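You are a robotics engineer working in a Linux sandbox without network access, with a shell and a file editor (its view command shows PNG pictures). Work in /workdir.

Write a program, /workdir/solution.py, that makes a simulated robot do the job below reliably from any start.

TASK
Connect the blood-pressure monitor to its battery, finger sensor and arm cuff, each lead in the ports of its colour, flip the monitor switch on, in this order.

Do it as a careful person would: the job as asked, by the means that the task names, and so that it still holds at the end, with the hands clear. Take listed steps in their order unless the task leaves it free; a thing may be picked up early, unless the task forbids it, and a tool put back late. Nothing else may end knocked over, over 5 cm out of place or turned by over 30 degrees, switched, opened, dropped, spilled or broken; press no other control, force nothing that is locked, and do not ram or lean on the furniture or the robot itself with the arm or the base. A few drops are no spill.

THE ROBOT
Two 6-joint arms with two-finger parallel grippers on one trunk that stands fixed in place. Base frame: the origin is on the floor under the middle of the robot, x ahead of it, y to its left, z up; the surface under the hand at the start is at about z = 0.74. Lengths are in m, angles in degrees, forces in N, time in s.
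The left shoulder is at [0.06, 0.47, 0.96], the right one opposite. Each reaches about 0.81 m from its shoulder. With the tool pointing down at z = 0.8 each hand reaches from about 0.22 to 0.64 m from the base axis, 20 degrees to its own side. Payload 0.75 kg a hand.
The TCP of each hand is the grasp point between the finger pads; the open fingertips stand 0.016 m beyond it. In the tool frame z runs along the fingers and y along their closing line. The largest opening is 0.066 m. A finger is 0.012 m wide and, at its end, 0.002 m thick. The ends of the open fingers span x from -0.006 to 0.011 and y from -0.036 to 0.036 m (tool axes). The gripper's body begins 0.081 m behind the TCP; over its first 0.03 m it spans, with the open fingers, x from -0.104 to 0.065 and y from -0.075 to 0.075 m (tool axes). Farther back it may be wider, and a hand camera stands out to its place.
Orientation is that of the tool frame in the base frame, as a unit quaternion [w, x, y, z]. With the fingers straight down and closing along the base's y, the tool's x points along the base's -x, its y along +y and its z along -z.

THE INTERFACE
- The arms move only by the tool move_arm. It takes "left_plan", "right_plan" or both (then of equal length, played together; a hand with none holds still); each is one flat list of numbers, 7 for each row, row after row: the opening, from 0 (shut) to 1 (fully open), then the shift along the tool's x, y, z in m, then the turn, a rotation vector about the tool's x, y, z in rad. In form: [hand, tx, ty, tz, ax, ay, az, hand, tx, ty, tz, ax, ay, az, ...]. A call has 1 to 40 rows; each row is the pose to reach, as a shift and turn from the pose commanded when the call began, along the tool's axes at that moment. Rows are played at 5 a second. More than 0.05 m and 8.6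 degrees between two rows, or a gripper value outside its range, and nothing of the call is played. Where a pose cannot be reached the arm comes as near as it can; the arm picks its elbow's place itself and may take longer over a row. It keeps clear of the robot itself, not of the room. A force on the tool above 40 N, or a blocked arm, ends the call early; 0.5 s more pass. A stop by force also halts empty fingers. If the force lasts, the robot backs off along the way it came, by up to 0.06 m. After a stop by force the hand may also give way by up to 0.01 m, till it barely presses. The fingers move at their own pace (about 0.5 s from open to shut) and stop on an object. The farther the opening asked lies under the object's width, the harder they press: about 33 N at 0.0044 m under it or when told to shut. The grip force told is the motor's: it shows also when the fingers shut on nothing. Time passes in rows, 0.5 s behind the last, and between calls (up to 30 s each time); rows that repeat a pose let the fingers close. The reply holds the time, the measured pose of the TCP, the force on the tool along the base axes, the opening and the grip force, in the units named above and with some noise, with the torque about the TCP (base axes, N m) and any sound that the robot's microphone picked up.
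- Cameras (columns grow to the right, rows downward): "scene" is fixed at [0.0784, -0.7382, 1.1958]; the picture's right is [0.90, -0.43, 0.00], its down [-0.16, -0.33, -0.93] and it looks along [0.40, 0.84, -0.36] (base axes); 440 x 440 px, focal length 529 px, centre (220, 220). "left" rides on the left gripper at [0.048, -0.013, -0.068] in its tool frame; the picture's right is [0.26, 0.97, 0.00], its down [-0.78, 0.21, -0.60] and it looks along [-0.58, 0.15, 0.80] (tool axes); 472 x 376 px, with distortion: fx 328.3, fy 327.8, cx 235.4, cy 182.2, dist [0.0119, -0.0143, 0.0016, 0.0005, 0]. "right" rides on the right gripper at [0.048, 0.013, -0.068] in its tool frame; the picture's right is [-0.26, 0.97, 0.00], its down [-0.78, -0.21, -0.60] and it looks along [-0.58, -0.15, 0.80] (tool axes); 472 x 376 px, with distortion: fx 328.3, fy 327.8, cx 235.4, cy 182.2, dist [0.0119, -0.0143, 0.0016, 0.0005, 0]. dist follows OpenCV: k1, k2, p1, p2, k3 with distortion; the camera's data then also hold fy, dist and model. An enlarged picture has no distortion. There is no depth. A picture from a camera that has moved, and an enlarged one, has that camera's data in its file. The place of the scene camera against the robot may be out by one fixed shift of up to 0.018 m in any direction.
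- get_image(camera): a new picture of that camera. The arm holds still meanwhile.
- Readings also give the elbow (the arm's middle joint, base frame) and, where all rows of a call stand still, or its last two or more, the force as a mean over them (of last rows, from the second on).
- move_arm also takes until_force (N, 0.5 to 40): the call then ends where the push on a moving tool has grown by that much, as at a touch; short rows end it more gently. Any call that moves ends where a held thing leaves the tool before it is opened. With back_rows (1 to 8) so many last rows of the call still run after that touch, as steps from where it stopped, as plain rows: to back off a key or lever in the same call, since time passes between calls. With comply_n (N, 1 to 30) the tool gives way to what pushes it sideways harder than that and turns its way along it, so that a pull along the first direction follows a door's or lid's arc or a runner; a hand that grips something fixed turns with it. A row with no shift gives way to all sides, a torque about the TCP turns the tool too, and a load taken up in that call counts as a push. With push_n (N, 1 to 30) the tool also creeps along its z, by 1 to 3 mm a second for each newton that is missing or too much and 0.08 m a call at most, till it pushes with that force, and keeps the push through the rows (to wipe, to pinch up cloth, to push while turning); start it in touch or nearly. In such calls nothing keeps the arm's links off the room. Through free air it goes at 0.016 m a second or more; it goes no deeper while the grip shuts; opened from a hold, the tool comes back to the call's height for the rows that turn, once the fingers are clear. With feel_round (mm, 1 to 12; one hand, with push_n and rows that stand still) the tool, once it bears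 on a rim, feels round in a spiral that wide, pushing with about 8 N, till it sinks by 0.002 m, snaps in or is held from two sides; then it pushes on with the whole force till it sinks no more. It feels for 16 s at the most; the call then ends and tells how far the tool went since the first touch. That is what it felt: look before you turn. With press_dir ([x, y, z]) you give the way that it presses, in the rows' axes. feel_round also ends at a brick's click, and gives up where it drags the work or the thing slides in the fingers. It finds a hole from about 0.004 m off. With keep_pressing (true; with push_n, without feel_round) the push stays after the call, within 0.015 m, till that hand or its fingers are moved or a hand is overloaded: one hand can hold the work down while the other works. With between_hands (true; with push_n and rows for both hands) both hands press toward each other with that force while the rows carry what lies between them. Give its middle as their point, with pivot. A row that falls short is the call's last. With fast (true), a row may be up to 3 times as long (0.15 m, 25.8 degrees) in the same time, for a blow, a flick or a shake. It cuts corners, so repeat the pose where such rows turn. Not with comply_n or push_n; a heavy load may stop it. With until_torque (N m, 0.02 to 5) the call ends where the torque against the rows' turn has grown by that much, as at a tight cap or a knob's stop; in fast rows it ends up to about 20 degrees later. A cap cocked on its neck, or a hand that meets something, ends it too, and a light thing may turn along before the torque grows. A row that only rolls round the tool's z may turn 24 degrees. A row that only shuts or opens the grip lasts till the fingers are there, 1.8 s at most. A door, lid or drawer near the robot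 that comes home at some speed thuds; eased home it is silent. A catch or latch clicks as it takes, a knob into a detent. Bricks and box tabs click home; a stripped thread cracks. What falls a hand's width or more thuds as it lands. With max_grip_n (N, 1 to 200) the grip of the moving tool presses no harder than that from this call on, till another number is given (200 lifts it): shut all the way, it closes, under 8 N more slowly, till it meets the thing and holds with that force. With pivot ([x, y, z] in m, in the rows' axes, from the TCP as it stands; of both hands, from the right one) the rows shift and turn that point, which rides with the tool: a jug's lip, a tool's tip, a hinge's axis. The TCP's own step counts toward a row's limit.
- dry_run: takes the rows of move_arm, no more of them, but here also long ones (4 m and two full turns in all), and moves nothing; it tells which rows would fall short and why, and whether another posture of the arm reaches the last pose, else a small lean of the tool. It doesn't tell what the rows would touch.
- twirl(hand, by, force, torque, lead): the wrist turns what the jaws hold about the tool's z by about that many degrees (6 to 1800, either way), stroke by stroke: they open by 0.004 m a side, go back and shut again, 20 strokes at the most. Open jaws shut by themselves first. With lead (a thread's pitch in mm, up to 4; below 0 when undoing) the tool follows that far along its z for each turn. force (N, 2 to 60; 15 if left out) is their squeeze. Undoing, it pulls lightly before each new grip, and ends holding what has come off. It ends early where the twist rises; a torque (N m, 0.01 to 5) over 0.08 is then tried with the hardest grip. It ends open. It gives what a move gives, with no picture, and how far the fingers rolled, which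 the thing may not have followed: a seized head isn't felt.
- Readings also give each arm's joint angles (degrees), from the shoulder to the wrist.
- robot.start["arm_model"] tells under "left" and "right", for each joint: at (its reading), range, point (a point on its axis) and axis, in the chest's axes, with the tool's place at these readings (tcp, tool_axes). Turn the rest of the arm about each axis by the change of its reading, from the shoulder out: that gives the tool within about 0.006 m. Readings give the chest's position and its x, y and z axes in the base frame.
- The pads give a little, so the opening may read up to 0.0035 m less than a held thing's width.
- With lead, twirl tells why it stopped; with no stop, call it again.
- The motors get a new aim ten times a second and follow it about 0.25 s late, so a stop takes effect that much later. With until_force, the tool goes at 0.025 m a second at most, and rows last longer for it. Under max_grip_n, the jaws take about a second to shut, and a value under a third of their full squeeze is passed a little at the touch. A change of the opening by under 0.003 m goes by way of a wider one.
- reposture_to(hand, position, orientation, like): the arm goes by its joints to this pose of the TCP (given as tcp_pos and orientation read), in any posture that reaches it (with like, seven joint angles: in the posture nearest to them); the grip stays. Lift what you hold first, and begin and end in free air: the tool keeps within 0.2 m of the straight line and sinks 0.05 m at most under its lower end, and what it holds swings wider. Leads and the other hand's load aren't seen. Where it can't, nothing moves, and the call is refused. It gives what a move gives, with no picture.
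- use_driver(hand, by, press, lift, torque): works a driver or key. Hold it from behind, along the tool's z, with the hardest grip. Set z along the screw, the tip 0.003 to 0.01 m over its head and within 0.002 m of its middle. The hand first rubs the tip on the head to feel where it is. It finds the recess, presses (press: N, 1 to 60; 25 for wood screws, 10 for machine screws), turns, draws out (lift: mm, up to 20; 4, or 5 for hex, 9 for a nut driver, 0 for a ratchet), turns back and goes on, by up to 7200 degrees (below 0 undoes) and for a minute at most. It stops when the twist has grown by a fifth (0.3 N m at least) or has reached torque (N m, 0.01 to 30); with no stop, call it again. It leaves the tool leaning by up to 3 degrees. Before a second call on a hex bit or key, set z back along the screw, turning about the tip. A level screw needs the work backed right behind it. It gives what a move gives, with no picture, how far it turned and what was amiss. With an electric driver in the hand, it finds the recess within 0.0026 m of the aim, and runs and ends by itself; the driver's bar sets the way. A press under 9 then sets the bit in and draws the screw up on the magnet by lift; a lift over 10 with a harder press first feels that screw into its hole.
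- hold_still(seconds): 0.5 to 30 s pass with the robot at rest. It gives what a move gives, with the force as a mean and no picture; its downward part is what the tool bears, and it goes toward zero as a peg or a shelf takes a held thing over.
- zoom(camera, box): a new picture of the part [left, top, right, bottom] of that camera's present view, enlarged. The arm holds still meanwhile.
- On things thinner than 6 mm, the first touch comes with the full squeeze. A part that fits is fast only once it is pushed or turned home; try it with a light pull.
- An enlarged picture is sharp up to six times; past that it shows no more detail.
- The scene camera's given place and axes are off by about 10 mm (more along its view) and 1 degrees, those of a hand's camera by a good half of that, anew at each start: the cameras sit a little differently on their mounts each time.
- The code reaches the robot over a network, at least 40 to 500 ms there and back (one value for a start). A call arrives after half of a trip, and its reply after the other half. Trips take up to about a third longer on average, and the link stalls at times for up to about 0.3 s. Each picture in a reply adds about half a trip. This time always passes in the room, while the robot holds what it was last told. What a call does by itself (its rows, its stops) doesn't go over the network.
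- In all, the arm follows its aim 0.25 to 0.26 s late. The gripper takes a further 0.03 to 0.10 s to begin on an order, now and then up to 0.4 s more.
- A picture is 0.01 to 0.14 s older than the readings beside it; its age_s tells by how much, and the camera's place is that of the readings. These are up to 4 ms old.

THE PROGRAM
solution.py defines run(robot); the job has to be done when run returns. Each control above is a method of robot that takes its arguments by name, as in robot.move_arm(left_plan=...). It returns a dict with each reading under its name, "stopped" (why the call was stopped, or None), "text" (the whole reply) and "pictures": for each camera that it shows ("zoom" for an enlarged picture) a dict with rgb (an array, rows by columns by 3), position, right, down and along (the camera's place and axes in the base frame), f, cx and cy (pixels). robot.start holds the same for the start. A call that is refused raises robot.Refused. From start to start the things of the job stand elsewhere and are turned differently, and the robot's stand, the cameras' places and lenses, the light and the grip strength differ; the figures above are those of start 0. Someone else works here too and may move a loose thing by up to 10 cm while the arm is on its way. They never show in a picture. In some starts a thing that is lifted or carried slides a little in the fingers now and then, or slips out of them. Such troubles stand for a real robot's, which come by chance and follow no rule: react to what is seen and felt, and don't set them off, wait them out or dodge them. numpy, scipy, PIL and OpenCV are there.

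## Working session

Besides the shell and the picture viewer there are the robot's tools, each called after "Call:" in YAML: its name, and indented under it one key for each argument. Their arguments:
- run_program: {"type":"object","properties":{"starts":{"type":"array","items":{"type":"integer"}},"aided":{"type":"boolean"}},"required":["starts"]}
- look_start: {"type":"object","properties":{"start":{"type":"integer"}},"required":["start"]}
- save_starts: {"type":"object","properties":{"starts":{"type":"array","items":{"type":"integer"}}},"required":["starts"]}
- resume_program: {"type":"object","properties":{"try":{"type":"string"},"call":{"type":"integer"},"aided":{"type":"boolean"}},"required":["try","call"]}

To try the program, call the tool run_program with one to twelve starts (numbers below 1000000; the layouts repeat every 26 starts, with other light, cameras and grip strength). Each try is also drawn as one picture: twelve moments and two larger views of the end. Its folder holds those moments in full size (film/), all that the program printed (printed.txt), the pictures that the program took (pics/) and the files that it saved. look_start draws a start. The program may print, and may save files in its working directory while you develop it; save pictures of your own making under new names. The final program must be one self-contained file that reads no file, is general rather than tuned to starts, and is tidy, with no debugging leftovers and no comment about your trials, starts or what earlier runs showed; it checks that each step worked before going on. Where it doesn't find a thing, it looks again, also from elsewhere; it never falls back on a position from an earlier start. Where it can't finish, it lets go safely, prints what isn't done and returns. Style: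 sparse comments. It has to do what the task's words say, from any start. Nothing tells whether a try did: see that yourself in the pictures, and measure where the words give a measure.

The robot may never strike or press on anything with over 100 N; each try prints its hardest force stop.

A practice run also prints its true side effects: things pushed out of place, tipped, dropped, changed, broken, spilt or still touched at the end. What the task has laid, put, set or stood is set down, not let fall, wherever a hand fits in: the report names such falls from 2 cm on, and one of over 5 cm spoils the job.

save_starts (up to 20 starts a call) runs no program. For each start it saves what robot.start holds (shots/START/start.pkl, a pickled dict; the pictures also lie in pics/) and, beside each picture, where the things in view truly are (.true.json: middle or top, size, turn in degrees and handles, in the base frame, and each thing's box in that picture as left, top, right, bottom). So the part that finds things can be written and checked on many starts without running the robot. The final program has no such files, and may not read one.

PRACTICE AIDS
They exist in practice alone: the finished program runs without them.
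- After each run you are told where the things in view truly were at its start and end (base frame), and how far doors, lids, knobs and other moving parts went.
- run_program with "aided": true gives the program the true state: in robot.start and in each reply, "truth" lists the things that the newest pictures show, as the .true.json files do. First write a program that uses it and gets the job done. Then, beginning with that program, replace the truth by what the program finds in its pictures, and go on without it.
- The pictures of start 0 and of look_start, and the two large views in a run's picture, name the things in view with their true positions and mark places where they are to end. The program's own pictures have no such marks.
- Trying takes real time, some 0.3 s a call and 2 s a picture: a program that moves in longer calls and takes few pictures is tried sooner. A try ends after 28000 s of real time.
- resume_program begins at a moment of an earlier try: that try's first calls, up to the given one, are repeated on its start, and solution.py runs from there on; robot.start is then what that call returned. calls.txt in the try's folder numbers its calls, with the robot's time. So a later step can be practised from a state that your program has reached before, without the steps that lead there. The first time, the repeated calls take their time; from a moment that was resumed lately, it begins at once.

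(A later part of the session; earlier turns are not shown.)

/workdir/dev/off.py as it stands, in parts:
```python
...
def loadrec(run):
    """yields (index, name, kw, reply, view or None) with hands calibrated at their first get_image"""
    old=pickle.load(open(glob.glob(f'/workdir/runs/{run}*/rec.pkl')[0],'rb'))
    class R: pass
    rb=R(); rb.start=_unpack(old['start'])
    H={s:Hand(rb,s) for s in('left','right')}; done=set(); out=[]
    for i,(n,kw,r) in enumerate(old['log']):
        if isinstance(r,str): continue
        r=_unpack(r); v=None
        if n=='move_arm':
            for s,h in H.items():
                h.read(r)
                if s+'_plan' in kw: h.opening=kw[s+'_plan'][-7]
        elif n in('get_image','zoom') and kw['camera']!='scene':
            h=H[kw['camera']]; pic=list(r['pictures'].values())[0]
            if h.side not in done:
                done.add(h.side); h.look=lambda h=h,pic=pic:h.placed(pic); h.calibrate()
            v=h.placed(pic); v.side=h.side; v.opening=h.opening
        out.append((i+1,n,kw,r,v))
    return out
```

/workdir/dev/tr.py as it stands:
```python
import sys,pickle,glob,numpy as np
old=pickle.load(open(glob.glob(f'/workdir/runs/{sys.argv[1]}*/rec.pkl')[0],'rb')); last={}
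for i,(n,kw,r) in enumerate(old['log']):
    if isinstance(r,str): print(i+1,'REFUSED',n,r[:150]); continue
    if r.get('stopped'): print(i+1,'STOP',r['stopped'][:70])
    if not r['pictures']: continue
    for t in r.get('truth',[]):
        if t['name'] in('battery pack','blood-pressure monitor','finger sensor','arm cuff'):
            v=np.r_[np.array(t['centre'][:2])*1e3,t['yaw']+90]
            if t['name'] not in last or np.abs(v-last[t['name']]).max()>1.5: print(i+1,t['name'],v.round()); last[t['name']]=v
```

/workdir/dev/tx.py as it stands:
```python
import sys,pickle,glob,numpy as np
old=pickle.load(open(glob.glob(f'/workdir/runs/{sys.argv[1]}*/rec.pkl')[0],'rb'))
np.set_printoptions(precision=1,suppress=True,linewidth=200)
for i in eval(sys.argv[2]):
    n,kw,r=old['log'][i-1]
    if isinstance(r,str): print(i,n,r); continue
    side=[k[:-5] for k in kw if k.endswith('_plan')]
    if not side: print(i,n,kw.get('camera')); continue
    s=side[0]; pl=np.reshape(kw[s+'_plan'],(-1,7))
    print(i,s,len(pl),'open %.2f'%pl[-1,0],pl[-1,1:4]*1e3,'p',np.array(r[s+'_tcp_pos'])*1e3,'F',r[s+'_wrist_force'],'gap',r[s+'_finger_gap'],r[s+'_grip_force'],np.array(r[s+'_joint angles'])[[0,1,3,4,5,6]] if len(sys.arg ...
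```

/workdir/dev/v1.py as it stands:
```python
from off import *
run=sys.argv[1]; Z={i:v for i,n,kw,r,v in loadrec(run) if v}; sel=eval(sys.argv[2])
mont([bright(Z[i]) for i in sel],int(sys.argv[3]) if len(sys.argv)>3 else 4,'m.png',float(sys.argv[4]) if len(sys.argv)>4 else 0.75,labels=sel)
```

Call:
run_program:
  starts: [0,8,3,23,11,20]
  aided: true

```text
start 0: the program ran to its end; ended at 1123 s after 814 calls; force stops 1, the hardest at 40 N; side effects: none; picture: runs/016_start0/film.png
truly, at the start (base frame, m): orange lead middle [0.326, 0.118, 0.748]; orange plug middle [0.47, 0.099, 0.747], turned -110.0 degrees; orange plug middle [0.449, 0.042, 0.747], turned -110.0 degrees; black lead middle [0.262, 0.1, 0.743]; black plug middle [0.348, 0.201, 0.747], turned -54.0 degrees; black plug middle [0.384, 0.152, 0.747], turned -54.0 degrees; blue lead middle [0.319, -0.26, 0.743]; blue plug middle [0.448, -0.22, 0.746], turned -85.0 degrees; blue plug middle [0.453, -0.28, 0.746], turned -85.0 degrees; monitor switch middle [0.57, -0.014, 0.915], turned to -10.0 degrees (shut -10.0, open 10.0); finger sensor middle [0.555, -0.122, 0.798], turned -105.0 degrees; blood-pressure monitor middle [0.6, 0.07, 0.843], turned -90.0 degrees; arm cuff middle [0.593, -0.279, 0.854], turned -91.0 degrees; battery pack middle [0.571, 0.289, 0.808], turned -79.0 degrees
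truly, at the end (base frame, m): orange lead middle [0.345, 0.089, 0.755]; orange plug middle [0.532, 0.07, 0.785], turned -90.0 degrees; orange plug middle [0.4, -0.019, 0.748], turned -121.0 degrees; black lead middle [0.384, 0.187, 0.757]; black plug middle [0.52, 0.145, 0.785], turned -91.0 degrees; blue lead middle [0.378, -0.041, 0.762]; blue plug middle [0.523, -0.005, 0.785], turned -91.0 degrees; blue plug middle [0.489, -0.131, 0.785], turned -102.0 degrees; monitor switch middle [0.571, -0.015, 0.915], turned to -10.0 degrees (shut -10.0, open 10.0); arm cuff middle [0.593, -0.279, 0.854], turned -91.0 degrees; float dome middle [0.425, 0.46, 0.757], turned 90.0 degrees; battery pack middle [0.571, 0.289, 0.808], turned -79.0 degrees; finger sensor middle [0.566, -0.147, 0.798], turned -102.0 degrees; control knob middle [0.335, 0.515, 0.749], turned 90.0 degrees; blood-pressure monitor middle [0.601, 0.07, 0.843], turned -90.0 degrees; water float middle [0.425, 0.53, 0.752], turned -90.0 degrees
truly, parts that move: monitor switch turns from -10 (shut) to 10 (open) degrees: -10 at the start, -10 to -10 on the way, -10 at the end
Not done: orange lead to the arm cuff, monitor switch (the orange lead would not go in)
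 15 CROSSED
315 MISS blue
352 MISS blue
388 MISS blue
397 FAILED blue plug would not go home
462 MISS blue
466 MISS blue
475 FAILED blue port lost from sight

start 8: the program ran to its end; ended at 853 s after 736 calls; force stops 0; side effects: none; picture: runs/016_start8/film.png
truly, at the start (base frame, m): orange lead middle [0.28, -0.005, 0.744]; orange plug middle [0.391, 0.085, 0.747], turned -61.0 degrees; orange plug middle [0.419, 0.032, 0.747], turned -66.0 degrees; black lead middle [0.312, 0.238, 0.743]; black plug middle [0.439, 0.277, 0.747], turned -86.0 degrees; black plug middle [0.443, 0.217, 0.747], turned -86.0 degrees; blue lead middle [0.314, -0.135, 0.743]; blue plug middle [0.448, -0.138, 0.746], turned -104.0 degrees; blue plug middle [0.434, -0.196, 0.746], turned -104.0 degrees; monitor switch middle [0.57, -0.014, 0.915], turned to -10.0 degrees (shut -10.0, open 10.0); arm cuff middle [0.575, -0.278, 0.854], turned -85.0 degrees; blood-pressure monitor middle [0.6, 0.07, 0.843], turned -90.0 degrees; finger sensor middle [0.6, -0.125, 0.798], turned -90.0 degrees
truly, at the end (base frame, m): orange lead middle [0.397, -0.139, 0.759]; orange plug middle [0.51, 0.031, 0.785], turned -79.0 degrees; orange plug middle [0.521, -0.29, 0.785], turned -82.0 degrees; black lead middle [0.371, 0.177, 0.759]; black plug middle [0.507, 0.273, 0.785], turned -73.0 degrees; black plug middle [0.486, 0.103, 0.785], turned -80.0 degrees; blue lead middle [0.467, -0.038, 0.772]; blue plug middle [0.516, -0.044, 0.785], turned -78.0 degrees; blue plug middle [0.523, -0.125, 0.785], turned -90.0 degrees; monitor switch middle [0.566, -0.045, 0.915], turned to 10.0 degrees (shut -10.0, open 10.0); float dome middle [0.425, 0.46, 0.757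], turned 90.0 degrees; arm cuff middle [0.591, -0.281, 0.854], turned -82.0 degrees; battery pack middle [0.584, 0.294, 0.808], turned -75.0 degrees; control knob middle [0.335, 0.515, 0.749], turned 90.0 degrees; blood-pressure monitor middle [0.578, 0.045, 0.843], turned -79.0 degrees; finger sensor middle [0.6, -0.125, 0.798], turned -90.0 degrees
truly, parts that move: monitor switch turns from -10 (shut) to 10 (open) degrees: -10 at the start, -10 to 10 on the way, 10 at the end
258 FAILED blue plug slid in the fingers
315 MISS blue
417 MISS orange
433 MISS orange
449 MISS orange
458 FAILED orange plug would not go home
477 FAILED orange pose out of reach
495 FAILED orange plug not clear
547 MISS orange
596 MISS orange
735 taken ALL

start 3: the program ran to its end; ended at 694 s after 678 calls; force stops 5, the hardest at 54 N; side effects: none; picture: runs/016_start3/film.png
truly, at the start (base frame, m): orange lead middle [0.323, -0.069, 0.744]; orange plug middle [0.462, -0.033, 0.747], turned -88.0 degrees; orange plug middle [0.462, -0.093, 0.747], turned -85.0 degrees; black lead middle [0.338, 0.148, 0.743]; black plug middle [0.468, 0.17, 0.747], turned -94.0 degrees; black plug middle [0.464, 0.11, 0.747], turned -94.0 degrees; blue lead middle [0.326, -0.195, 0.744]; blue plug middle [0.449, -0.248, 0.746], turned -126.0 degrees; blue plug middle [0.414, -0.297, 0.746], turned -125.0 degrees; monitor switch middle [0.551, -0.02, 0.915], turned to -10.0 degrees (shut -10.0, open 10.0); arm cuff middle [0.587, -0.279, 0.854], turned -94.0 degrees; blood-pressure monitor middle [0.585, 0.063, 0.843], turned -93.0 degrees; finger sensor middle [0.6, -0.125, 0.798], turned -90.0 degrees; battery pack middle [0.6, 0.28, 0.808], turned -90.0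 degrees
truly, at the end (base frame, m): orange lead middle [0.403, -0.098, 0.76]; orange plug middle [0.516, 0.067, 0.785], turned -93.0 degrees; orange plug middle [0.519, -0.274, 0.785], turned -95.0 degrees; black lead middle [0.387, 0.21, 0.759]; black plug middle [0.51, 0.142, 0.784], turned -93.0 degrees; blue lead middle [0.385, -0.08, 0.76]; blue plug middle [0.503, -0.008, 0.785], turned -93.0 degrees; blue plug middle [0.524, -0.124, 0.785], turned -91.0 degrees; monitor switch middle [0.551, -0.021, 0.915], turned to 10.0 degrees (shut -10.0, open 10.0); arm cuff middle [0.588, -0.279, 0.854], turned -94.0 degrees; float dome middle [0.425, 0.46, 0.757], turned 90.0 degrees; control knob middle [0.335, 0.515, 0.749], turned 90.0 degrees; battery pack middle [0.6, 0.28, 0.808], turned -90.0 degrees; blood-pressure monitor middle [0.585, 0.063, 0.843], turned -93.0 degrees; finger sensor middle [0.601, -0.125, 0.798], turned -90.0 degrees; water float middle [0.425, 0.53, 0.752], turned -90.0 degrees
truly, parts that move: monitor switch turns from -10 (shut) to 10 (open) degrees: -10 at the start, -10 to 10 on the way, 10 at the end
 46 FAILED black plug slid in the fingers
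130 FAILED black plug not clear
163 FAILED black plug slid in the fingers
193 FAILED black plug not gripped cleanly
223 FAILED black plug not gripped cleanly
311 FAILED stow pose out of reach
677 taken ALL

start 23: the program ran to its end; ended at 870 s after 648 calls; force stops 0; side effects: none; picture: runs/016_start23/film.png
truly, at the start (base frame, m): orange lead middle [0.307, -0.055, 0.743]; orange plug middle [0.449, -0.046, 0.747], turned -99.0 degrees; orange plug middle [0.44, -0.105, 0.747], turned -99.0 degrees; black lead middle [0.269, 0.185, 0.743]; black plug middle [0.399, 0.205, 0.747], turned -94.0 degrees; black plug middle [0.395, 0.145, 0.747], turned -94.0 degrees; blue lead middle [0.277, -0.247, 0.743]; blue plug middle [0.379, -0.159, 0.746], turned -62.0 degrees; blue plug middle [0.407, -0.212, 0.746], turned -62.0 degrees; monitor switch middle [0.544, -0.011, 0.915], turned to -10.0 degrees (shut -10.0, open 10.0); arm cuff middle [0.583, -0.277, 0.854], turned -89.0 degrees; finger sensor middle [0.589, -0.117, 0.798], turned -95.0 degrees; blood-pressure monitor middle [0.576, 0.073, 0.843], turned -92.0 degrees
truly, at the end (base frame, m): orange lead middle [0.401, -0.101, 0.757]; orange plug middle [0.506, 0.075, 0.785], turned -91.0 degrees; orange plug middle [0.513, -0.278, 0.785], turned -89.0 degrees; black lead middle [0.376, 0.214, 0.76]; black plug middle [0.509, 0.28, 0.785], turned -84.0 degrees; black plug middle [0.498, 0.15, 0.785], turned -92.0 degrees; blue lead middle [0.429, -0.159, 0.776]; blue plug middle [0.497, 0.0, 0.785], turned -90.0 degrees; blue plug middle [0.482, -0.143, 0.785], turned -85.0 degrees; monitor switch middle [0.544, -0.011, 0.915], turned to -10.0 degrees (shut -10.0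, open 10.0); arm cuff middle [0.583, -0.277, 0.854], turned -89.0 degrees; finger sensor middle [0.559, -0.136, 0.798], turned -85.0 degrees; battery pack middle [0.588, 0.287, 0.808], turned -86.0 degrees; blood-pressure monitor middle [0.576, 0.073, 0.843], turned -92.0 degrees
truly, parts that move: monitor switch turns from -10 (shut) to 10 (open) degrees: -10 at the start, -10 to -10 on the way, -10 at the end
Not done: monitor switch (the switch is not seen to be on)
144 FAILED stow plug not clear
153 FAILED stow plug not clear
162 FAILED stow plug not clear
325 MISS blue
329 MISS blue
338 FAILED blue port lost from sight
415 MISS blue
620 FAILED switch switch not clear
629 FAILED switch switch not clear
638 FAILED switch switch not clear
647 FAILED switch switch not clear

start 11: the program ran to its end; ended at 303 s after 285 calls; force stops 2, the hardest at 40 N; side effects: none; picture: runs/016_start11/film.png
truly, at the start (base frame, m): orange lead middle [0.295, -0.027, 0.743]; orange plug middle [0.417, 0.047, 0.747], turned -71.0 degrees; orange plug middle [0.436, -0.01, 0.747], turned -71.0 degrees; black lead middle [0.335, 0.158, 0.743]; black plug middle [0.467, 0.167, 0.747], turned -99.0 degrees; black plug middle [0.457, 0.108, 0.747], turned -99.0 degrees; blue lead middle [0.302, -0.208, 0.743]; blue plug middle [0.437, -0.2, 0.746], turned -99.0 degrees; blue plug middle [0.427, -0.259, 0.746], turned -99.0 degrees; monitor switch middle [0.563, -0.007, 0.915], turned to -10.0 degrees (shut -10.0, open 10.0); blood-pressure monitor middle [0.593, 0.078, 0.843], turned -90.0 degrees; battery pack middle [0.563, 0.284, 0.808], turned -99.0 degrees; finger sensor middle [0.567, -0.112, 0.798], turned -84.0 degrees; float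 dome middle [0.425, 0.46, 0.757], turned 90.0 degrees; arm cuff middle [0.586, -0.271, 0.854], turned -94.0 degrees
truly, at the end (base frame, m): orange lead middle [0.295, -0.027, 0.743]; orange plug middle [0.417, 0.047, 0.747], turned -71.0 degrees; orange plug middle [0.436, -0.01, 0.747], turned -71.0 degrees; black lead middle [0.376, 0.156, 0.748]; black plug middle [0.478, 0.171, 0.747], turned -102.0 degrees; black plug middle [0.513, 0.151, 0.785], turned -86.0 degrees; blue lead middle [0.302, -0.208, 0.743]; blue plug middle [0.437, -0.2, 0.746], turned -99.0 degrees; blue plug middle [0.427, -0.259, 0.746], turned -99.0 degrees; monitor switch middle [0.563, -0.007, 0.915], turned to -10.0 degrees (shut -10.0, open 10.0); battery pack middle [0.563, 0.284, 0.808], turned -99.0 degrees; arm cuff middle [0.586, -0.271, 0.854], turned -94.0 degrees; finger sensor middle [0.567, -0.112, 0.798], turned -84.0 degrees; blood-pressure monitor middle [0.593, 0.078, 0.843], turned -90.0 degrees
truly, parts that move: monitor switch turns from -10 (shut) to 10 (open) degrees: -10 at the start, -10 to -10 on the way, -10 at the end
Not done: black lead to the battery, blue lead to the finger sensor, orange lead to the arm cuff, monitor switch (the black lead would not go in)
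 63 MISS black
121 FAILED black plug not clear
156 FAILED black plug slid in the fingers
185 FAILED black plug not gripped cleanly
207 FAILED black plug not clear
226 FAILED black plug not seen
245 FAILED black plug not seen
264 FAILED black plug not seen
283 FAILED black plug not seen

start 20: the program ran to its end; ended at 637 s after 562 calls; force stops 1, the hardest at 40 N; side effects: none; picture: runs/016_start20/film.png
truly, at the start (base frame, m): orange lead middle [0.304, -0.08, 0.743]; orange plug middle [0.405, 0.021, 0.747], turned -57.0 degrees; orange plug middle [0.437, -0.03, 0.747], turned -57.0 degrees; black lead middle [0.276, 0.145, 0.743]; black plug middle [0.393, 0.207, 0.747], turned -75.0 degrees; black plug middle [0.409, 0.149, 0.747], turned -75.0 degrees; blue lead middle [0.279, -0.248, 0.743]; blue plug middle [0.411, -0.222, 0.746], turned -91.0 degrees; blue plug middle [0.41, -0.281, 0.746], turned -91.0 degrees; monitor switch middle [0.547, -0.026, 0.915], turned to -10.0 degrees (shut -10.0, open 10.0); arm cuff middle [0.6, -0.28, 0.854], turned -90.0 degrees; finger sensor middle [0.583, -0.139, 0.798], turned -87.0 degrees; blood-pressure monitor middle [0.584, 0.055, 0.843], turned -95.0 degrees
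truly, at the end (base frame, m): orange lead middle [0.41, -0.107, 0.762]; orange plug middle [0.515, 0.061, 0.785], turned -95.0 degrees; orange plug middle [0.531, -0.28, 0.785], turned -90.0 degrees; black lead middle [0.388, 0.208, 0.759]; black plug middle [0.521, 0.28, 0.784], turned -89.0 degrees; black plug middle [0.511, 0.137, 0.785], turned -95.0 degrees; blue lead middle [0.394, -0.073, 0.754]; blue plug middle [0.5, -0.013, 0.785], turned -94.0 degrees; blue plug middle [0.506, -0.144, 0.785], turned -87.0 degrees; monitor switch middle [0.547, -0.027, 0.915], turned to 10.0 degrees (shut -10.0, open 10.0); float dome middle [0.425, 0.46, 0.757], turned 90.0 degrees; arm cuff middle [0.6, -0.28, 0.854], turned -90.0 degrees; control knob middle [0.335, 0.515, 0.749], turned 90.0 degrees; finger sensor middle [0.583, -0.139, 0.798], turned -87.0 degrees; battery pack middle [0.6, 0.28, 0.808], turned -90.0 degrees; blood-pressure monitor middle [0.584, 0.055, 0.843], turned -95.0 degrees
truly, parts that move: monitor switch turns from -10 (shut) to 10 (open) degrees: -10 at the start, -10 to 10 on the way, 10 at the end
 95 FAILED black plug slid in the fingers
423 FAILED orange plug not seen
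441 FAILED orange plug not clear
467 FAILED orange plug not clear
468 FAILED orange stopped on the way
561 taken ALL
```

```bash
cd /workdir; ls runs | tail -7; for s in 0 8 3 23 11 20; do echo == $s; python3 dev/tr.py 016_start$s/; done
```

```text
015_start0
016_start0
016_start11
016_start20
016_start23
016_start3
016_start8
== 0
== 8
== 3
== 23
== 11
== 20Traceback (most recent call last):
  File "/workdir/dev/tr.py", line 2, in <module>
    old=pickle.load(open(glob.glob(f'/workdir/runs/{sys.argv[1]}*/rec.pkl')[0],'rb')); last={}
                         ~~~~~~~~~~~~~~~~~~~~~~~~~~~~~~~~~~~~~~~~~~~~~~~~~~^^^
IndexError: list index out of range
Traceback (most recent call last):
  File "/workdir/dev/tr.py", line 2, in <module>
    old=pickle.load(open(glob.glob(f'/workdir/runs/{sys.argv[1]}*/rec.pkl')[0],'rb')); last={}
                         ~~~~~~~~~~~~~~~~~~~~~~~~~~~~~~~~~~~~~~~~~~~~~~~~~~^^^
IndexError: list index out of range
Traceback (most recent call last):
  File "/workdir/dev/tr.py", line 2, in <module>
    old=pickle.load(open(glob.glob(f'/workdir/runs/{sys.argv[1]}*/rec.pkl')[0],'rb')); last={}
                         ~~~~~~~~~~~~~~~~~~~~~~~~~~~~~~~~~~~~~~~~~~~~~~~~~~^^^
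IndexError: list index out of range
Traceback (most recent call last):
  File "/workdir/dev/tr.py", line 2, in <module>
    old=pickle.load(open(glob.glob(f'/workdir/runs/{sys.argv[1]}*/rec.pkl')[0],'rb')); last={}
                         ~~~~~~~~~~~~~~~~~~~~~~~~~~~~~~~~~~~~~~~~~~~~~~~~~~^^^
IndexError: list index out of range
Traceback (most recent call last):
  File "/workdir/dev/tr.py", line 2, in <module>
    old=pickle.load(open(glob.glob(f'/workdir/runs/{sys.argv[1]}*/rec.pkl')[0],'rb')); last={}
                         ~~~~~~~~~~~~~~~~~~~~~~~~~~~~~~~~~~~~~~~~~~~~~~~~~~^^^
IndexError: list index out of range
Traceback (most recent call last):
  File "/workdir/dev/tr.py", line 2, in <module>
    old=pickle.load(open(glob.glob(f'/workdir/runs/{sys.argv[1]}*/rec.pkl')[0],'rb')); last={}
                         ~~~~~~~~~~~~~~~~~~~~~~~~~~~~~~~~~~~~~~~~~~~~~~~~~~^^^
IndexError: list index out of range
```

```bash
cd /workdir; cat runs/016_start11/notes.txt | cut -c1-170
```

```text
 12 black (0.96, [493, 291, 772]) (0.96, [534, 145, 770]) (0.92, [534, 158, 757]) (0.61, [618, -77, 779]) (0.53, [556, -63, 815])
 12 blue (0.93, [537, -1, 761]) (0.98, [520, -121, 778]) (0.97, [549, 6, 775])
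 12 orange (0.92, [536, 78, 759]) (0.98, [539, -269, 776])
 12 == black
 15 loose black 0.12 ([450, 160, 747], -3) ([447, 103, 747], -7)
 20 port [525.5 166.7 780.6] [57.2  3.1 -0.3] 1.0
 22 plugs ([464, 122, 740], -7) ([441, 171, 751], 0)
 23 plug [-15.2  21.4 109.9] [-40.2   0.6  40.9] 0.81 [ 0.9 -3.4  5.2]
 25 plug [10.6 -2.  32.4] [-39.8   0.9  41.2] 0.71 [-7.7  9.4  6. ]
 28 plug [6.  0.  9.9] [-40.7  -0.4  40.3] 0.62 [-8.5 11.2  7.2]
 28 lying [6.  0.  9.9] 44.7
 31 drop 0.2 12.5
 31 held [5.8 0.2 9.8] 44.8 [70 94]
 33 drop 0.6 12.5
 33 track [ 2.6 -0.2  1.1] 0.37
 35 drop -0.0 12.5
 35 track [-0.4 -0.9  0.2] 0.31
 35 aim -34.6 [-0.2  2.8 -0.1]
 37 drop 0.4 12.5
 37 track [ 0.  -0.7  0.4] 0.33
 37 aim -19.5 [-0.   0.7 -1.3]
 37   feed -19.5 [-0.   0.7 -1.3] 0.0 [-9.5 10.8  5.4]
 38   feed -15.0 [-0.   0.2  0.3] 0.0 [-5.9  5.6  6.6]
 39   feed -13.8 [-0.   0.7 -1.6] 1.0 [-9.7 10.6  6.1]
 40   feed -10.2 [ 0.  -0.3 -0. ] 0.0 [-10.5  10.2   4.6]
 42 drop -1.0 12.5
 42 track [ 0.  -0.2  0. ] 0.27
 42   feed -9.4 [-0.   0.3  0.3] 1.0 [-10.3  10.1   4.7]
 43   feed -7.1 [-0.   0.7  0.1] 0.4 [-10.7   9.9   5.5]
 44   feed -5.5 [-0.   0.5 -0.9] 0.2 [-9.6 10.6  5.7]
 45   feed -4.5 [-0.1  1.1 -0.3] 0.3 [-9.8  8.3  4.3]
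 47 drop -0.8 12.5
 47 track [ 0.  -0.5  0.2] 0.26
 47   feed -4.0 [-0.   0.7  0.1] 0.6 [-10.4   9.5   5. ]
 48   feed -1.6 [ 0.  -0.2  2. ] 0.0 [-4.7  5.   4.4]
 49   feed -1.7 [-0.   0.1 -0. ] 0.9 [-9.3  7.3  4.9]
 50   feed -1.5 [ 0. -0. -0.] 1.4 [-9.2  6.9  6.4]
 52 drop -0.8 12.5
 52 track [ 0.  -0.   0.1] 0.23
 52   feed -0.5 [-0.   0.1 -0.5] 1.0 [-11.1   8.9   5.9]
 53   feed -0.1 [ 0.  -0.2 -0.2] 1.2 [-10.8   9.    5.4]
 54   feed 0.2 [ 0.  -0.2 -0.2] 1.5 [-10.6   9.6   5.2]
 55   feed 1.3 [ 0.  -0.3 -0.3] 1.1 [-12.5  12.    6.1]
 56   feed 1.7 [ 0.  -0.3 -0.3] 1.3 [-13.7  10.8   6.3]
 57   feed 2.4 [ 0.  -0.5 -0.3] 1.1 [-15.2  12.2   6.8]
 58   feed 2.7 [ 0.  -0.4 -0.4] 1.5 [-13.   10.3   6. ]
 59   feed 2.7 [ 0.  -0.4 -0.5] 2.0 [-14.7  10.    6. ]
 60   push 2 3.3 [ 0.  -0.4 -0.4] [-15.2   9.4   7.8]  
 61   push 5 3.8 [ 0.  -0.5 -0.4] [-14.9   8.2   6.7]  
 62   push 8 4.4 [ 0.  -0.3 -0.4] [-19.2  11.9   5.9]  
 63 MISS black
 66 drop -0.6 12.4
 66 track [ 0.5  2.  -1.1] 0.46
 68 drop -0.6 12.4
 68 track [-0.1 -0.5  0. ] 0.4
 68 aim -35.5 [ 0.1 -1.2 -1.5]
 70 drop -0.6 12.4
 70 track [ 0.  -0.7  0.8] 0.29
 70 aim -19.2 [-0.1  2.3  0.1]
 70   feed -19.2 [-0.1  2.3  0.1] 0.0 [-9.7  8.3  4.4]
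 71   feed -15.3 [-0.1  1.2  0.3] 0.0 [-10.4   9.1   5.2]
 72   feed -12.8 [ 0.  -0.6  0.2] 0.5 [-9.7 10.1  5. ]
 73   feed -11.2 [ 0.  -0.2 -0.6] 1.3 [-11.3   9.3   5.2]
 75 drop -0.6 12.4
 75 track [ 0.  -0.7  0.1] 0.26
 75   feed -8.4 [-0.   0.2 -0.2] 0.6 [-11.    8.9   4.5]
 76   feed -6.7 [ 0.  -0.1  0.1] 0.4 [-9.6  9.7  4.5]
 77   feed -5.1 [-0.   0.2  0.9] 0.2 [-10.9   9.8   5.3]
 79 drop -0.6 12.4
 79 track [ 0.  -0.2  0.2] 0.23
 79   feed -3.8 [ 0.  -0.4  0.4] 0.0 [-11.    9.5   4.5]
 80   feed -2.4 [-0.   0.2  0.6] 0.0 [-9.3  7.6  5.3]
 81   feed -2.3 [-0.   0.1  0.2] 0.6 [-10.3   9.    5.4]
 82   feed -2.1 [-0.   0.2 -0.1] 1.2 [-10.4   9.5   5.4]
 84 drop -0.4 12.4
 84 track [-0.  -0.  -0.3] 0.23
 84   feed -0.5 [ 0.  -0.1 -0.3] 0.2 [-8.3  8.9  5.3]
 85   feed -0.2 [ 0.  -0.1 -0.3] 0.6 [-7.2  7.7  6.2]
 86   feed 0.0 [ 0.  -0.1 -0.3] 1.1 [-10.6  10.4   5.7]
 87   feed 1.2 [ 0.  -0.3 -0.1] 0.6 [-14.1  12.6   6.4]
 88   feed 2.1 [ 0.  -0.5 -0.3] 0.4 [-15.1  13.3   6.7]
 89   feed 2.2 [ 0.  -0.5 -0.3] 1.1 [-15.2  12.9   7.1]
 90   feed 2.4 [ 0.  -0.4 -0.3] 1.5 [-15.   11.2   8.2]
 91   feed 2.5 [ 0.  -0.6 -0.3] 2.0 [-14.5   9.9   6.9]
 92   feed 3.3 [ 0.  -0.4 -0.2] 1.7 [-14.5  11.    8.7]
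 93   feed 3.4 [ 0.  -0.5 -0.2] 2.1 [-12.8   8.2   6.4]
 94   push 2 4.2 [ 0.  -0.7 -0.2] [-20.7  14.4   9. ]  
 95   push 5 5.2 [ 0.  -0.7 -0.3] [-20.1  10.3   7.4]  
 96   push 5 6.2 [ 0.  -0.6 -0. ] [-20.5  11.5   6.3]  
 97   push 5 7.5 [ 0.  -0.8 -0.1] [-22.2  12.3   6.8]  
 98   push 5 8.8 [ 0.  -0.9 -0.1] [-22.8  13.4   7.5] heard: snap 
101 == black
105 loose black 0.16
107 loose black 0.21 ([460, 162, 747], -12)
112 port [496.  309.7 783. ] [57.1 -5.3  0.1] 1.0
114 plugs ([449, 181, 753], -6)
115 plug [-12.5  23.9 109. ] [-40.    0.8  41. ] 0.76 [-6.4  9.   4.4]
117 plug [10.2 -0.2 32.7] [-40.4  -0.6  40.7] 0.69 [-10.4   5.8   6.8]
121 plug [6.7 1.  9.6] [-43.6   1.4  37.1] 0.24 [-9.5  8.2  6. ]
121 FAILED black plug not clear
121 == black
125 loose black 0.16
127 loose black 0.21 ([460, 162, 747], -15)
132 port [497.5 309.1 784.5] [57.  -5.7  0.7] 1.0
134 plugs ([452, 181, 753], -9)
135 plug [-14.8  22.4 106.4] [-40.1   1.2  41. ] 0.79 [-4.5  9.6  6. ]
137 plug [ 9.7 -4.6 29.3] [-40.3  -0.5  40.7] 0.55 [-9.5  7.1  5.6]
141 plug [21.8 -0.3 -1.7] [-47.7   0.5  31.7] 0.58 [-11.    8.5  11.4]
144 plug [ 4.6  1.3 20.4] [-54.9   5.4  15.6] 0.45 [-8.9  6.1 12.3]
147 plug [ 7.4  3.9 17.5] [-54.5   6.1  16.7] 0.43 [-2.6  0.6  2.4]
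147 lying [ 7.4  0.  17.5] 17.0
150 drop -5.6 12.4
156 FAILED black plug slid in the fingers
156 == black
160 loose black 0.16 ([438, 152, 747], -14)
165 port [497.6 309.  784.3] [57.  -5.6  0.7] 1.0
167 plugs ([447, 178, 753], -7)
168 plug [-31.2  34.9 119.5] [-40.1   0.1  40.9] 0.76 [-4.6  8.9  5.7]
170 plug [22.7 -3.6 15.2] [-47.6  -6.5  31.2] 0.43 [-9.5  6.9  6. ]
175 plug [ 7.6  7.2 14.6] [-47.2  -6.   31.9] 0.66 [-1.1 -1.1  0.4]
178 plug [ 7.2 -2.1 15.7] [-48.2  -4.9  30.6] 0.64 [  6.7  -8.1 -11.6]
181 plug [ 8.2  0.5 16.8] [-48.4  -7.2  29.9] 0.55 [  6.6  -5.2 -12.5]
181 lying [ 8.2  0.  16.8] 31.7
185 FAILED black plug not gripped cleanly
185 == black
189 loose black 0.15 ([459, 165, 747], -8)
194 port [497.4 309.  784.5] [57.  -5.7  0.7] 1.0
196 plugs ([455, 183, 752], -1)
197 plug [-22.9  28.1 115.4] [-40.   -0.8  41. ] 0.6 [-4.4  8.2  5.9]
199 plug [ 6.3 -3.8 31. ] [-40.3   0.3  40.8] 0.4 [-9.7  6.9  6.3]
203 plug [ 8.9  1.4 11.8] [-29.6   7.9  48.4] 0.62 [11.5 -8.7 -4.6]
207 plug [-0.9 11.  29.3] [-27.6  19.9  46.1] 0.1 [-6.5  0.7  4. ]
207 FAILED black plug not clear
207 == black
211 loose black 0.17 ([460, 165, 747], -9)
216 port [497.7 308.9 784.5] [57.  -5.8  0.8] 1.0
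218 plugs
220 plugs
222 plugs
224 plugs
226 plugs
226 FAILED black plug not seen
226 == black
230 loose black 0.17 ([464, 166, 747], -9)
235 port [497.8 308.9 784.6] [57.  -5.7  0.6] 1.0
237 plugs
239 plugs
241 plugs
243 plugs
245 plugs
245 FAILED black plug not seen
245 == black
249 loose black 0.17 ([463, 165, 747], -9)
254 port [497.7 308.8 784.2] [57.  -5.7  0.6] 1.0
256 plugs
258 plugs ([481, 47, 721], 31)
260 plugs
262 plugs
264 plugs
264 FAILED black plug not seen
264 == black
268 loose black 0.17 ([465, 166, 747], -9)
273 port [497.7 309.3 784.6] [57.  -5.7  0.7] 1.0
275 plugs
277 plugs
279 plugs
281 plugs
283 plugs
283 FAILED black plug not seen
```

```bash
cd /workdir; sed -i "s#/workdir/runs/{sys.argv\[1\]}\*/rec.pkl#/workdir/runs/{sys.argv[1]}/rec.pkl#" dev/tr.py dev/tx.py; sed -i "s#/workdir/runs/{run}\*/rec.pkl#/workdir/runs/{run}/rec.pkl#" dev/off.py; for s in 0 8 3 23 11 20; do echo == $s; python3 dev/tr.py 016_start$s; done; cd dev; python3 v1.py 016_start11 "[15,107,114,115,117,121,141,147]" 4 0.85
```

```text
== 0
3 arm cuff [ 593. -279.   -1.]
3 battery pack [571. 289.  11.]
3 finger sensor [ 555. -122.  -15.]
3 blood-pressure monitor [600.  70.   0.]
318 finger sensor [ 560. -131.  -12.]
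355 finger sensor [ 566. -139.  -10.]
401 finger sensor [ 585. -143.  -13.]
465 finger sensor [ 553. -147.  -12.]
561 finger sensor [ 566. -147.  -12.]
624 STOP stopped in row 2 (left hand): the force on the tool passed its limit a
== 8
3 arm cuff [ 575. -278.    5.]
3 battery pack [584. 294.  15.]
3 finger sensor [ 600. -125.    0.]
3 blood-pressure monitor [600.  70.   0.]
380 blood-pressure monitor [585.  52.   8.]
382 blood-pressure monitor [581.  47.  10.]
390 blood-pressure monitor [579.  45.  11.]
420 arm cuff [ 591. -281.    8.]
== 3
3 arm cuff [ 587. -279.   -4.]
3 battery pack [600. 280.   0.]
3 blood-pressure monitor [585.  63.  -3.]
3 finger sensor [ 600. -125.    0.]
180 STOP stopped in row 24 (left hand): the force on the tool passed its limit 
181 STOP stopped in row 2 (left hand): the force on the tool passed its limit a
182 STOP stopped in row 2 (left hand): the force on the tool passed its limit a
187 STOP stopped in row 2 (left hand): the force on the tool passed its limit a
188 STOP stopped in row 1 (left hand): the force on the tool passed its limit a
== 23
3 arm cuff [ 583. -277.    1.]
3 battery pack [588. 287.   4.]
3 blood-pressure monitor [576.  73.  -2.]
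3 finger sensor [ 589. -117.   -5.]
328 finger sensor [ 542. -126.   -8.]
418 finger sensor [ 556. -128.   -9.]
458 finger sensor [ 562. -127.  -11.]
565 finger sensor [ 559. -136.    4.]
== 11
3 battery pack [563. 284.  -9.]
3 arm cuff [ 586. -271.   -4.]
3 finger sensor [ 567. -112.    6.]
3 blood-pressure monitor [593.  78.   0.]
145 STOP stopped in row 1 (left hand): the force on the tool passed its limit a
146 STOP stopped in row 1 (left hand): the force on the tool passed its limit a
== 20
3 arm cuff [ 600. -280.    0.]
3 finger sensor [ 583. -139.    3.]
3 battery pack [600. 280.   0.]
3 blood-pressure monitor [584.  55.  -5.]
464 STOP stopped in row 1 (right hand): the force on the tool passed its limit 
468 STOP stopped in row 3 (right hand): the held thing left the tool; the comma
```

View /workdir/dev/m.png

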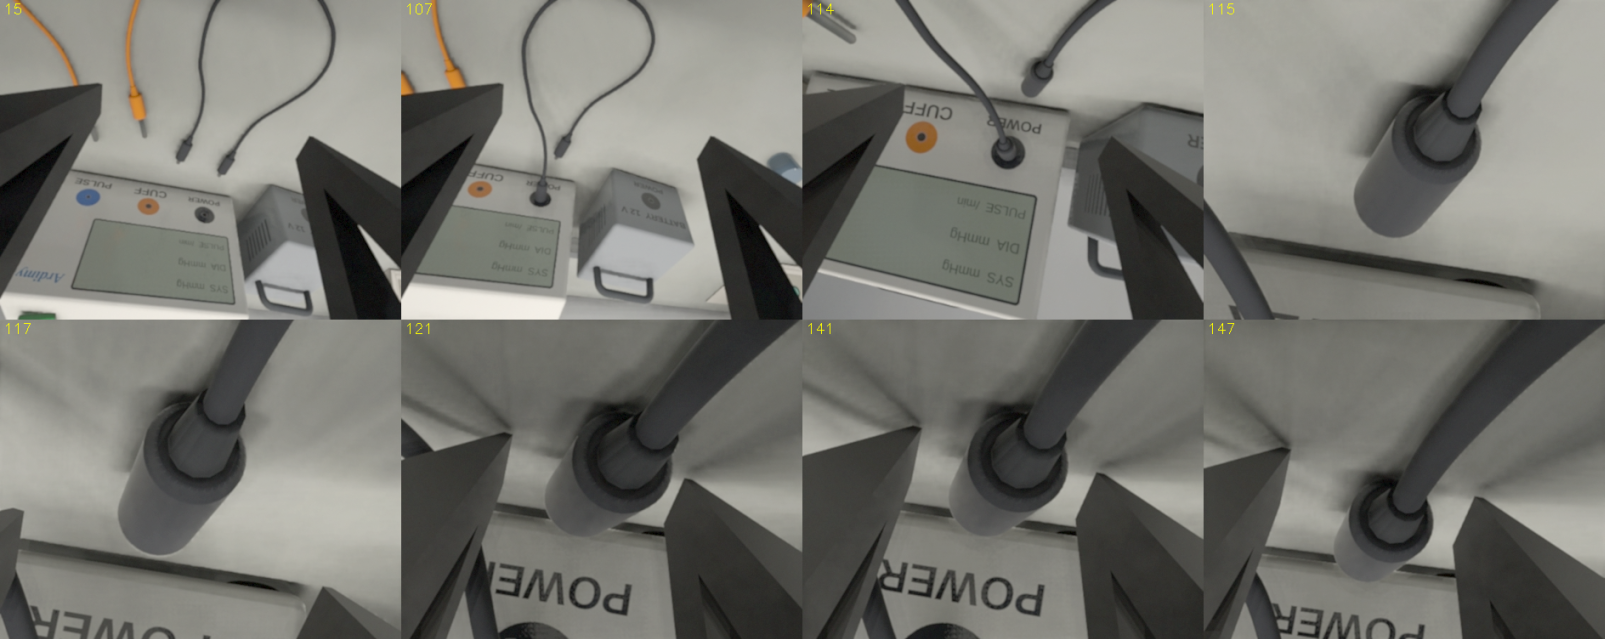

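```bash
cd /workdir; grep -v -e " drop " runs/016_start0/notes.txt | awk '$1>=255 && $1<=400' | cut -c1-120
```

```text
258 loose blue -0.27 ([452, -260, 747], -48)
262 port [ 489.3 -118.2  784.7] [ 55.2 -15.3   0.4] 1.0
265 port [ 485.9 -118.2  782.6] [ 55.2 -15.3  -0.7] 1.0
267 plugs ([440, -292, 741], -51)
269 plugs ([439, -289, 741], -51)
270 plug [-5.1  3.7 94.5] [-40.6  -0.   40.4] 0.98 [ 8.4 12.8 -7.6]
272 plug [10.   4.6 33.6] [-40.9   0.   40.1] 0.95 [2.5 5.7 3.7]
275 plug [ 5.4  0.5 11.7] [-40.9   0.2  40.1] 0.95 [ -8.8 -10.4   8.4]
275 lying [ 5.4  0.  11.7] 44.5
278 held [ 5.  -0.  11.5] 42.8 [ 75 100]
282 track [3.5 1.9 0.7] 0.62
284 track [-0.9  0.1  0.3] 0.5
284 aim -34.2 [ 0.1  0.5 -2. ]
286 track [-0.  -0.1 -0.1] 0.36
286 aim -19.5 [-0.1 -0.3 -0.3]
286   feed -19.5 [-0.1 -0.3 -0.3] 0.0 [ -9.7 -13.5   4. ]
287   feed -16.5 [-0.1 -0.2 -0.1] 0.0 [-10.3 -13.9   5.6]
288   feed -13.3 [-0.4 -1.4  0. ] 0.0 [-10.1 -12.2   4.9]
289   feed -11.3 [0. 0. 0.] 0.6 [-10.  -13.    4.7]
291 track [0.1 0.3 0.2] 0.27
291   feed -8.7 [ 0.2  0.8 -0.3] 0.2 [-10.1 -14.    4.5]
292   feed -7.4 [0.2 0.8 0.2] 0.7 [ -9.2 -11.7   4.3]
293   feed -5.7 [-0.1 -0.4 -0.7] 0.3 [ -8.3 -12.6   4.9]
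294   feed -4.7 [-0.2 -0.7 -0.3] 0.4 [ -9.7 -13.8   4.8]
296 track [-0.1 -0.3 -0.1] 0.24
296   feed -3.3 [0.2 0.5 0.4] 0.0 [-5.6 -6.7  4.4]
297   feed -2.9 [0.2 0.8 0.4] 0.4 [-6.3 -8.2  3.9]
299 track [ 0.   0.1 -0.1] 0.23
299   feed -1.3 [0.2 0.6 0.7] 0.0 [-2.5 -2.8  4.2]
300   feed -1.7 [ 0.   0.1 -0.3] 1.0 [ -9.5 -14.3   4.6]
301   feed -0.6 [-0.  -0.2  0.1] 0.6 [ -8.4 -12.    4.3]
302   feed -0.5 [0.  0.2 0.2] 1.2 [-10.3 -14.1   4.9]
303   feed -0.3 [ 0.   0.1 -0.3] 1.6 [-12.9 -14.    5. ]
304   feed -0.2 [ 0.1  0.2 -0.3] 2.1 [-12.  -11.8   3.6]
305   push 2 0.6 [ 0.1  0.4 -1.6] [-11.7 -13.    4.9]  
306   push 5 2.5 [ 0.1  0.7 -3. ] [-11.9 -10.7   4.1]  
307   push 5 3.9 [ 0.2  0.8 -3.1] [-17.3 -12.9   7.3]  
308   push 5 4.4 [ 0.2  0.9 -3.1] [-18.9 -14.7   7.3]  
309   push 8 6.8 [ 0.2  0.9 -2.8] [-18.8 -13.6   7.2]  
310   push 8 7.0 [ 0.3  1.1 -2.9] [-24.3 -16.5   7.3]  
311   push 11 7.8 [ 0.3  1.3 -2.9] [-17.5  -4.4   6.7]  
312   push 14 10.7 [ 0.6  2.4 -3.1] [-20.3 -11.1   3.4]  
313   push 14 21.2 [-0.2 -0.6 -2.7] [-17.5 -12.    4.7]  
314   push 14 30.2 [-0.9 -3.3 -2.7] [-14.7  -5.    3.3]  
315 MISS blue
318 held [ 5.1 -0.  11.6] 39.8 [ 63 100]
318 track [  4.8 -11.6   0.2] 0.54
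320 track [ 0.3 -0.  -0.1] 0.49
320 aim -35.5 [ 0.5  2.  -0.7]
322 track [-0.  -0.2 -0.1] 0.32
322 aim -19.9 [0.2 0.5 0.7]
322   feed -19.9 [0.2 0.5 0.7] 0.0 [ -9.  -13.4   4.4]
323   feed -17.9 [ 0.1  0.5 -1.3] 0.9 [ -9.4 -14.4   5.2]
324   feed -13.9 [-0.4 -1.4 -0.8] 0.0 [ -9.  -11.2   4.6]
325   feed -11.3 [-0.1 -0.5  0.7] 0.1 [-10.4 -13.1   4. ]
327 track [ 0.   0.1 -0.3] 0.28
327   feed -9.2 [0.  0.  0.9] 0.2 [-10.  -12.7   4.9]
328   feed -7.7 [ 0.1  0.5 -1.2] 0.6 [-10.1 -13.5   4.2]
329   feed -4.9 [ 0.2  0.6 -0.6] 0.0 [-3.7 -3.5  3.6]
331 track [0.  0.  0.3] 0.27
331   feed -3.5 [-0.1 -0.3 -0.9] 0.0 [-6.7 -8.   4. ]
332   feed -3.0 [ 0.1  0.5 -0.4] 0.3 [-10.3 -13.3   4.2]
333   feed -2.1 [-0.1 -0.3 -0.1] 0.2 [ -8.1 -10.4   3.8]
334   feed -1.8 [-0.  -0.1  0.1] 0.6 [-7.7 -9.8  3.9]
336 track [-0.1 -0.2 -0.3] 0.24
336   feed -1.1 [-0.  -0.1  0.5] 0.6 [ -8.8 -10.4   3.5]
337   feed -0.8 [0.1 0.3 0.6] 1.0 [-12.9 -14.2   4. ]
338   feed -0.7 [0.1 0.4 0.6] 1.6 [-8.3 -9.2  4.1]
339   feed 0.1 [ 0.1  0.5 -0.3] 1.3 [-11.6 -12.9   3.3]
340   feed 0.3 [ 0.2  0.7 -0.4] 1.8 [-8.5 -9.   3.4]
341   feed 0.6 [ 0.2  0.7 -0.4] 2.0 [-9.4 -8.8  3.6]
342   feed 0.8 [ 0.2  0.6 -0.4] 2.3 [-10.2  -9.    2.7]
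343   push 2 1.5 [ 0.2  0.8 -0.5] [-12.7 -12.3   6.6]  
344   push 5 3.1 [ 0.3  1.  -0.5] [-14.9  -9.7   5.3]  
345   push 5 4.4 [ 0.2  0.9 -0.3] [-16.2 -10.7   7.7]  
346   push 5 5.5 [ 0.3  1.  -0.5] [-14.4  -8.2   6.4]  
347   push 5 5.7 [ 0.4  1.3 -0.5] [-19.5 -15.    8.1]  
348   push 8 6.5 [ 0.5  1.7 -0.5] [-16.9  -8.3   5. ]  
349   push 11 12.5 [ 0.2  0.8 -0.5] [-17.7 -11.    5.1]  
350   push 11 19.3 [-0.3 -0.9 -0.3] [-15.  -10.7   2.5]  
351   push 11 25.6 [-0.6 -2.3 -0.1] [-19.2 -10.4   4.1]  
352 MISS blue
355 track [  3.7 -10.4   0.6] 0.52
357 track [ 3.1 -0.7 -0.8] 0.48
357 aim -37.8 [-0.2 -0.8  0.9]
359 track [ 0.   0.1 -0. ] 0.42
359 aim -20.3 [ 0.1  0.3 -1.5]
359   feed -20.3 [ 0.1  0.3 -1.5] 0.0 [-10.6 -13.4   4.8]
360   feed -16.7 [0.1 0.3 0.1] 0.0 [ -9.8 -13.9   4.9]
361   feed -13.7 [-0.1 -0.5 -0. ] 0.0 [-11.  -12.9   4.5]
362   feed -11.1 [-0.3 -1.1 -0.8] 0.1 [-11.  -11.2   5.1]
364 track [-0.1 -0.3  0.3] 0.27
364   feed -8.5 [0.2 0.7 0.9] 0.0 [-10.4 -13.4   4.9]
365   feed -6.5 [0.1 0.5 0.1] 0.0 [ -8.9 -10.9   5.9]
366   feed -5.9 [0.1 0.3 0.1] 0.7 [ -9.1 -10.9   5.1]
368 track [ 0.1  0.2 -0.3] 0.26
368   feed -4.3 [-0.  -0.1  0. ] 0.1 [-10.9 -12.8   5.2]
369   feed -3.8 [0.  0.1 0.2] 0.5 [ -8.8 -12.4   3.3]
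370   feed -3.2 [-0.  -0.1 -0.2] 0.6 [-11.9 -13.3   4.3]
371   feed -1.7 [0.3 1.  0.3] 0.0 [-3.7 -2.5  3.8]
373 track [-0.  -0.1  0. ] 0.24
373   feed -1.2 [0.3 1.  0.3] 0.3 [-1.6  1.8  5.1]
374   feed -1.0 [0.2 0.8 0.1] 0.8 [-1.9  0.7  4.2]
375   feed -0.9 [0.2 0.7 0.1] 1.4 [-7.6 -6.6  3.8]
376   feed -0.6 [0.2 0.7 0.1] 1.7 [-5.1 -2.8  3.2]
377   feed -0.5 [0.3 0.9 0.3] 2.1 [-7.5 -4.9  4.5]
378   push 2 1.3 [0.3 1.  0.1] [-6.8 -2.2  6.5]  
379   push 2 1.6 [0.3 1.1 0.1] [-17.2 -12.7   7.2]  
380   push 5 3.7 [0.4 1.3 0.5] [-14.2  -9.6   5.1]  
381   push 5 4.1 [0.5 1.7 0.4] [-20.8 -13.2   7.2]  
382   push 8 5.3 [0.6 2.2 0.1] [-19.2 -11.7   4.9]  
383   push 8 7.7 [0.8 2.8 0.1] [-19.4 -11.    5.2]  
384   push 8 12.0 [0.9 3.3 0.3] [-20.2 -12.3   5.9]  
385   push 8 16.0 [1.1 4.1 0.3] [-20.7 -11.4   5.4]  
386   push 8 21.0 [1.4 5.  0.2] [-19.  -11.5   4.3]  
387   push 8 25.6 [1.7 6.1 0.2] [-19.4 -12.9   4. ]  
388 MISS blue
397 FAILED blue plug would not go home
397 == blue
```

```bash
cd /workdir/dev; python3 v1.py 016_start0 "[275,278,282,286,299,318,336,373]" 4 0.85
```

```text
(no output)
```

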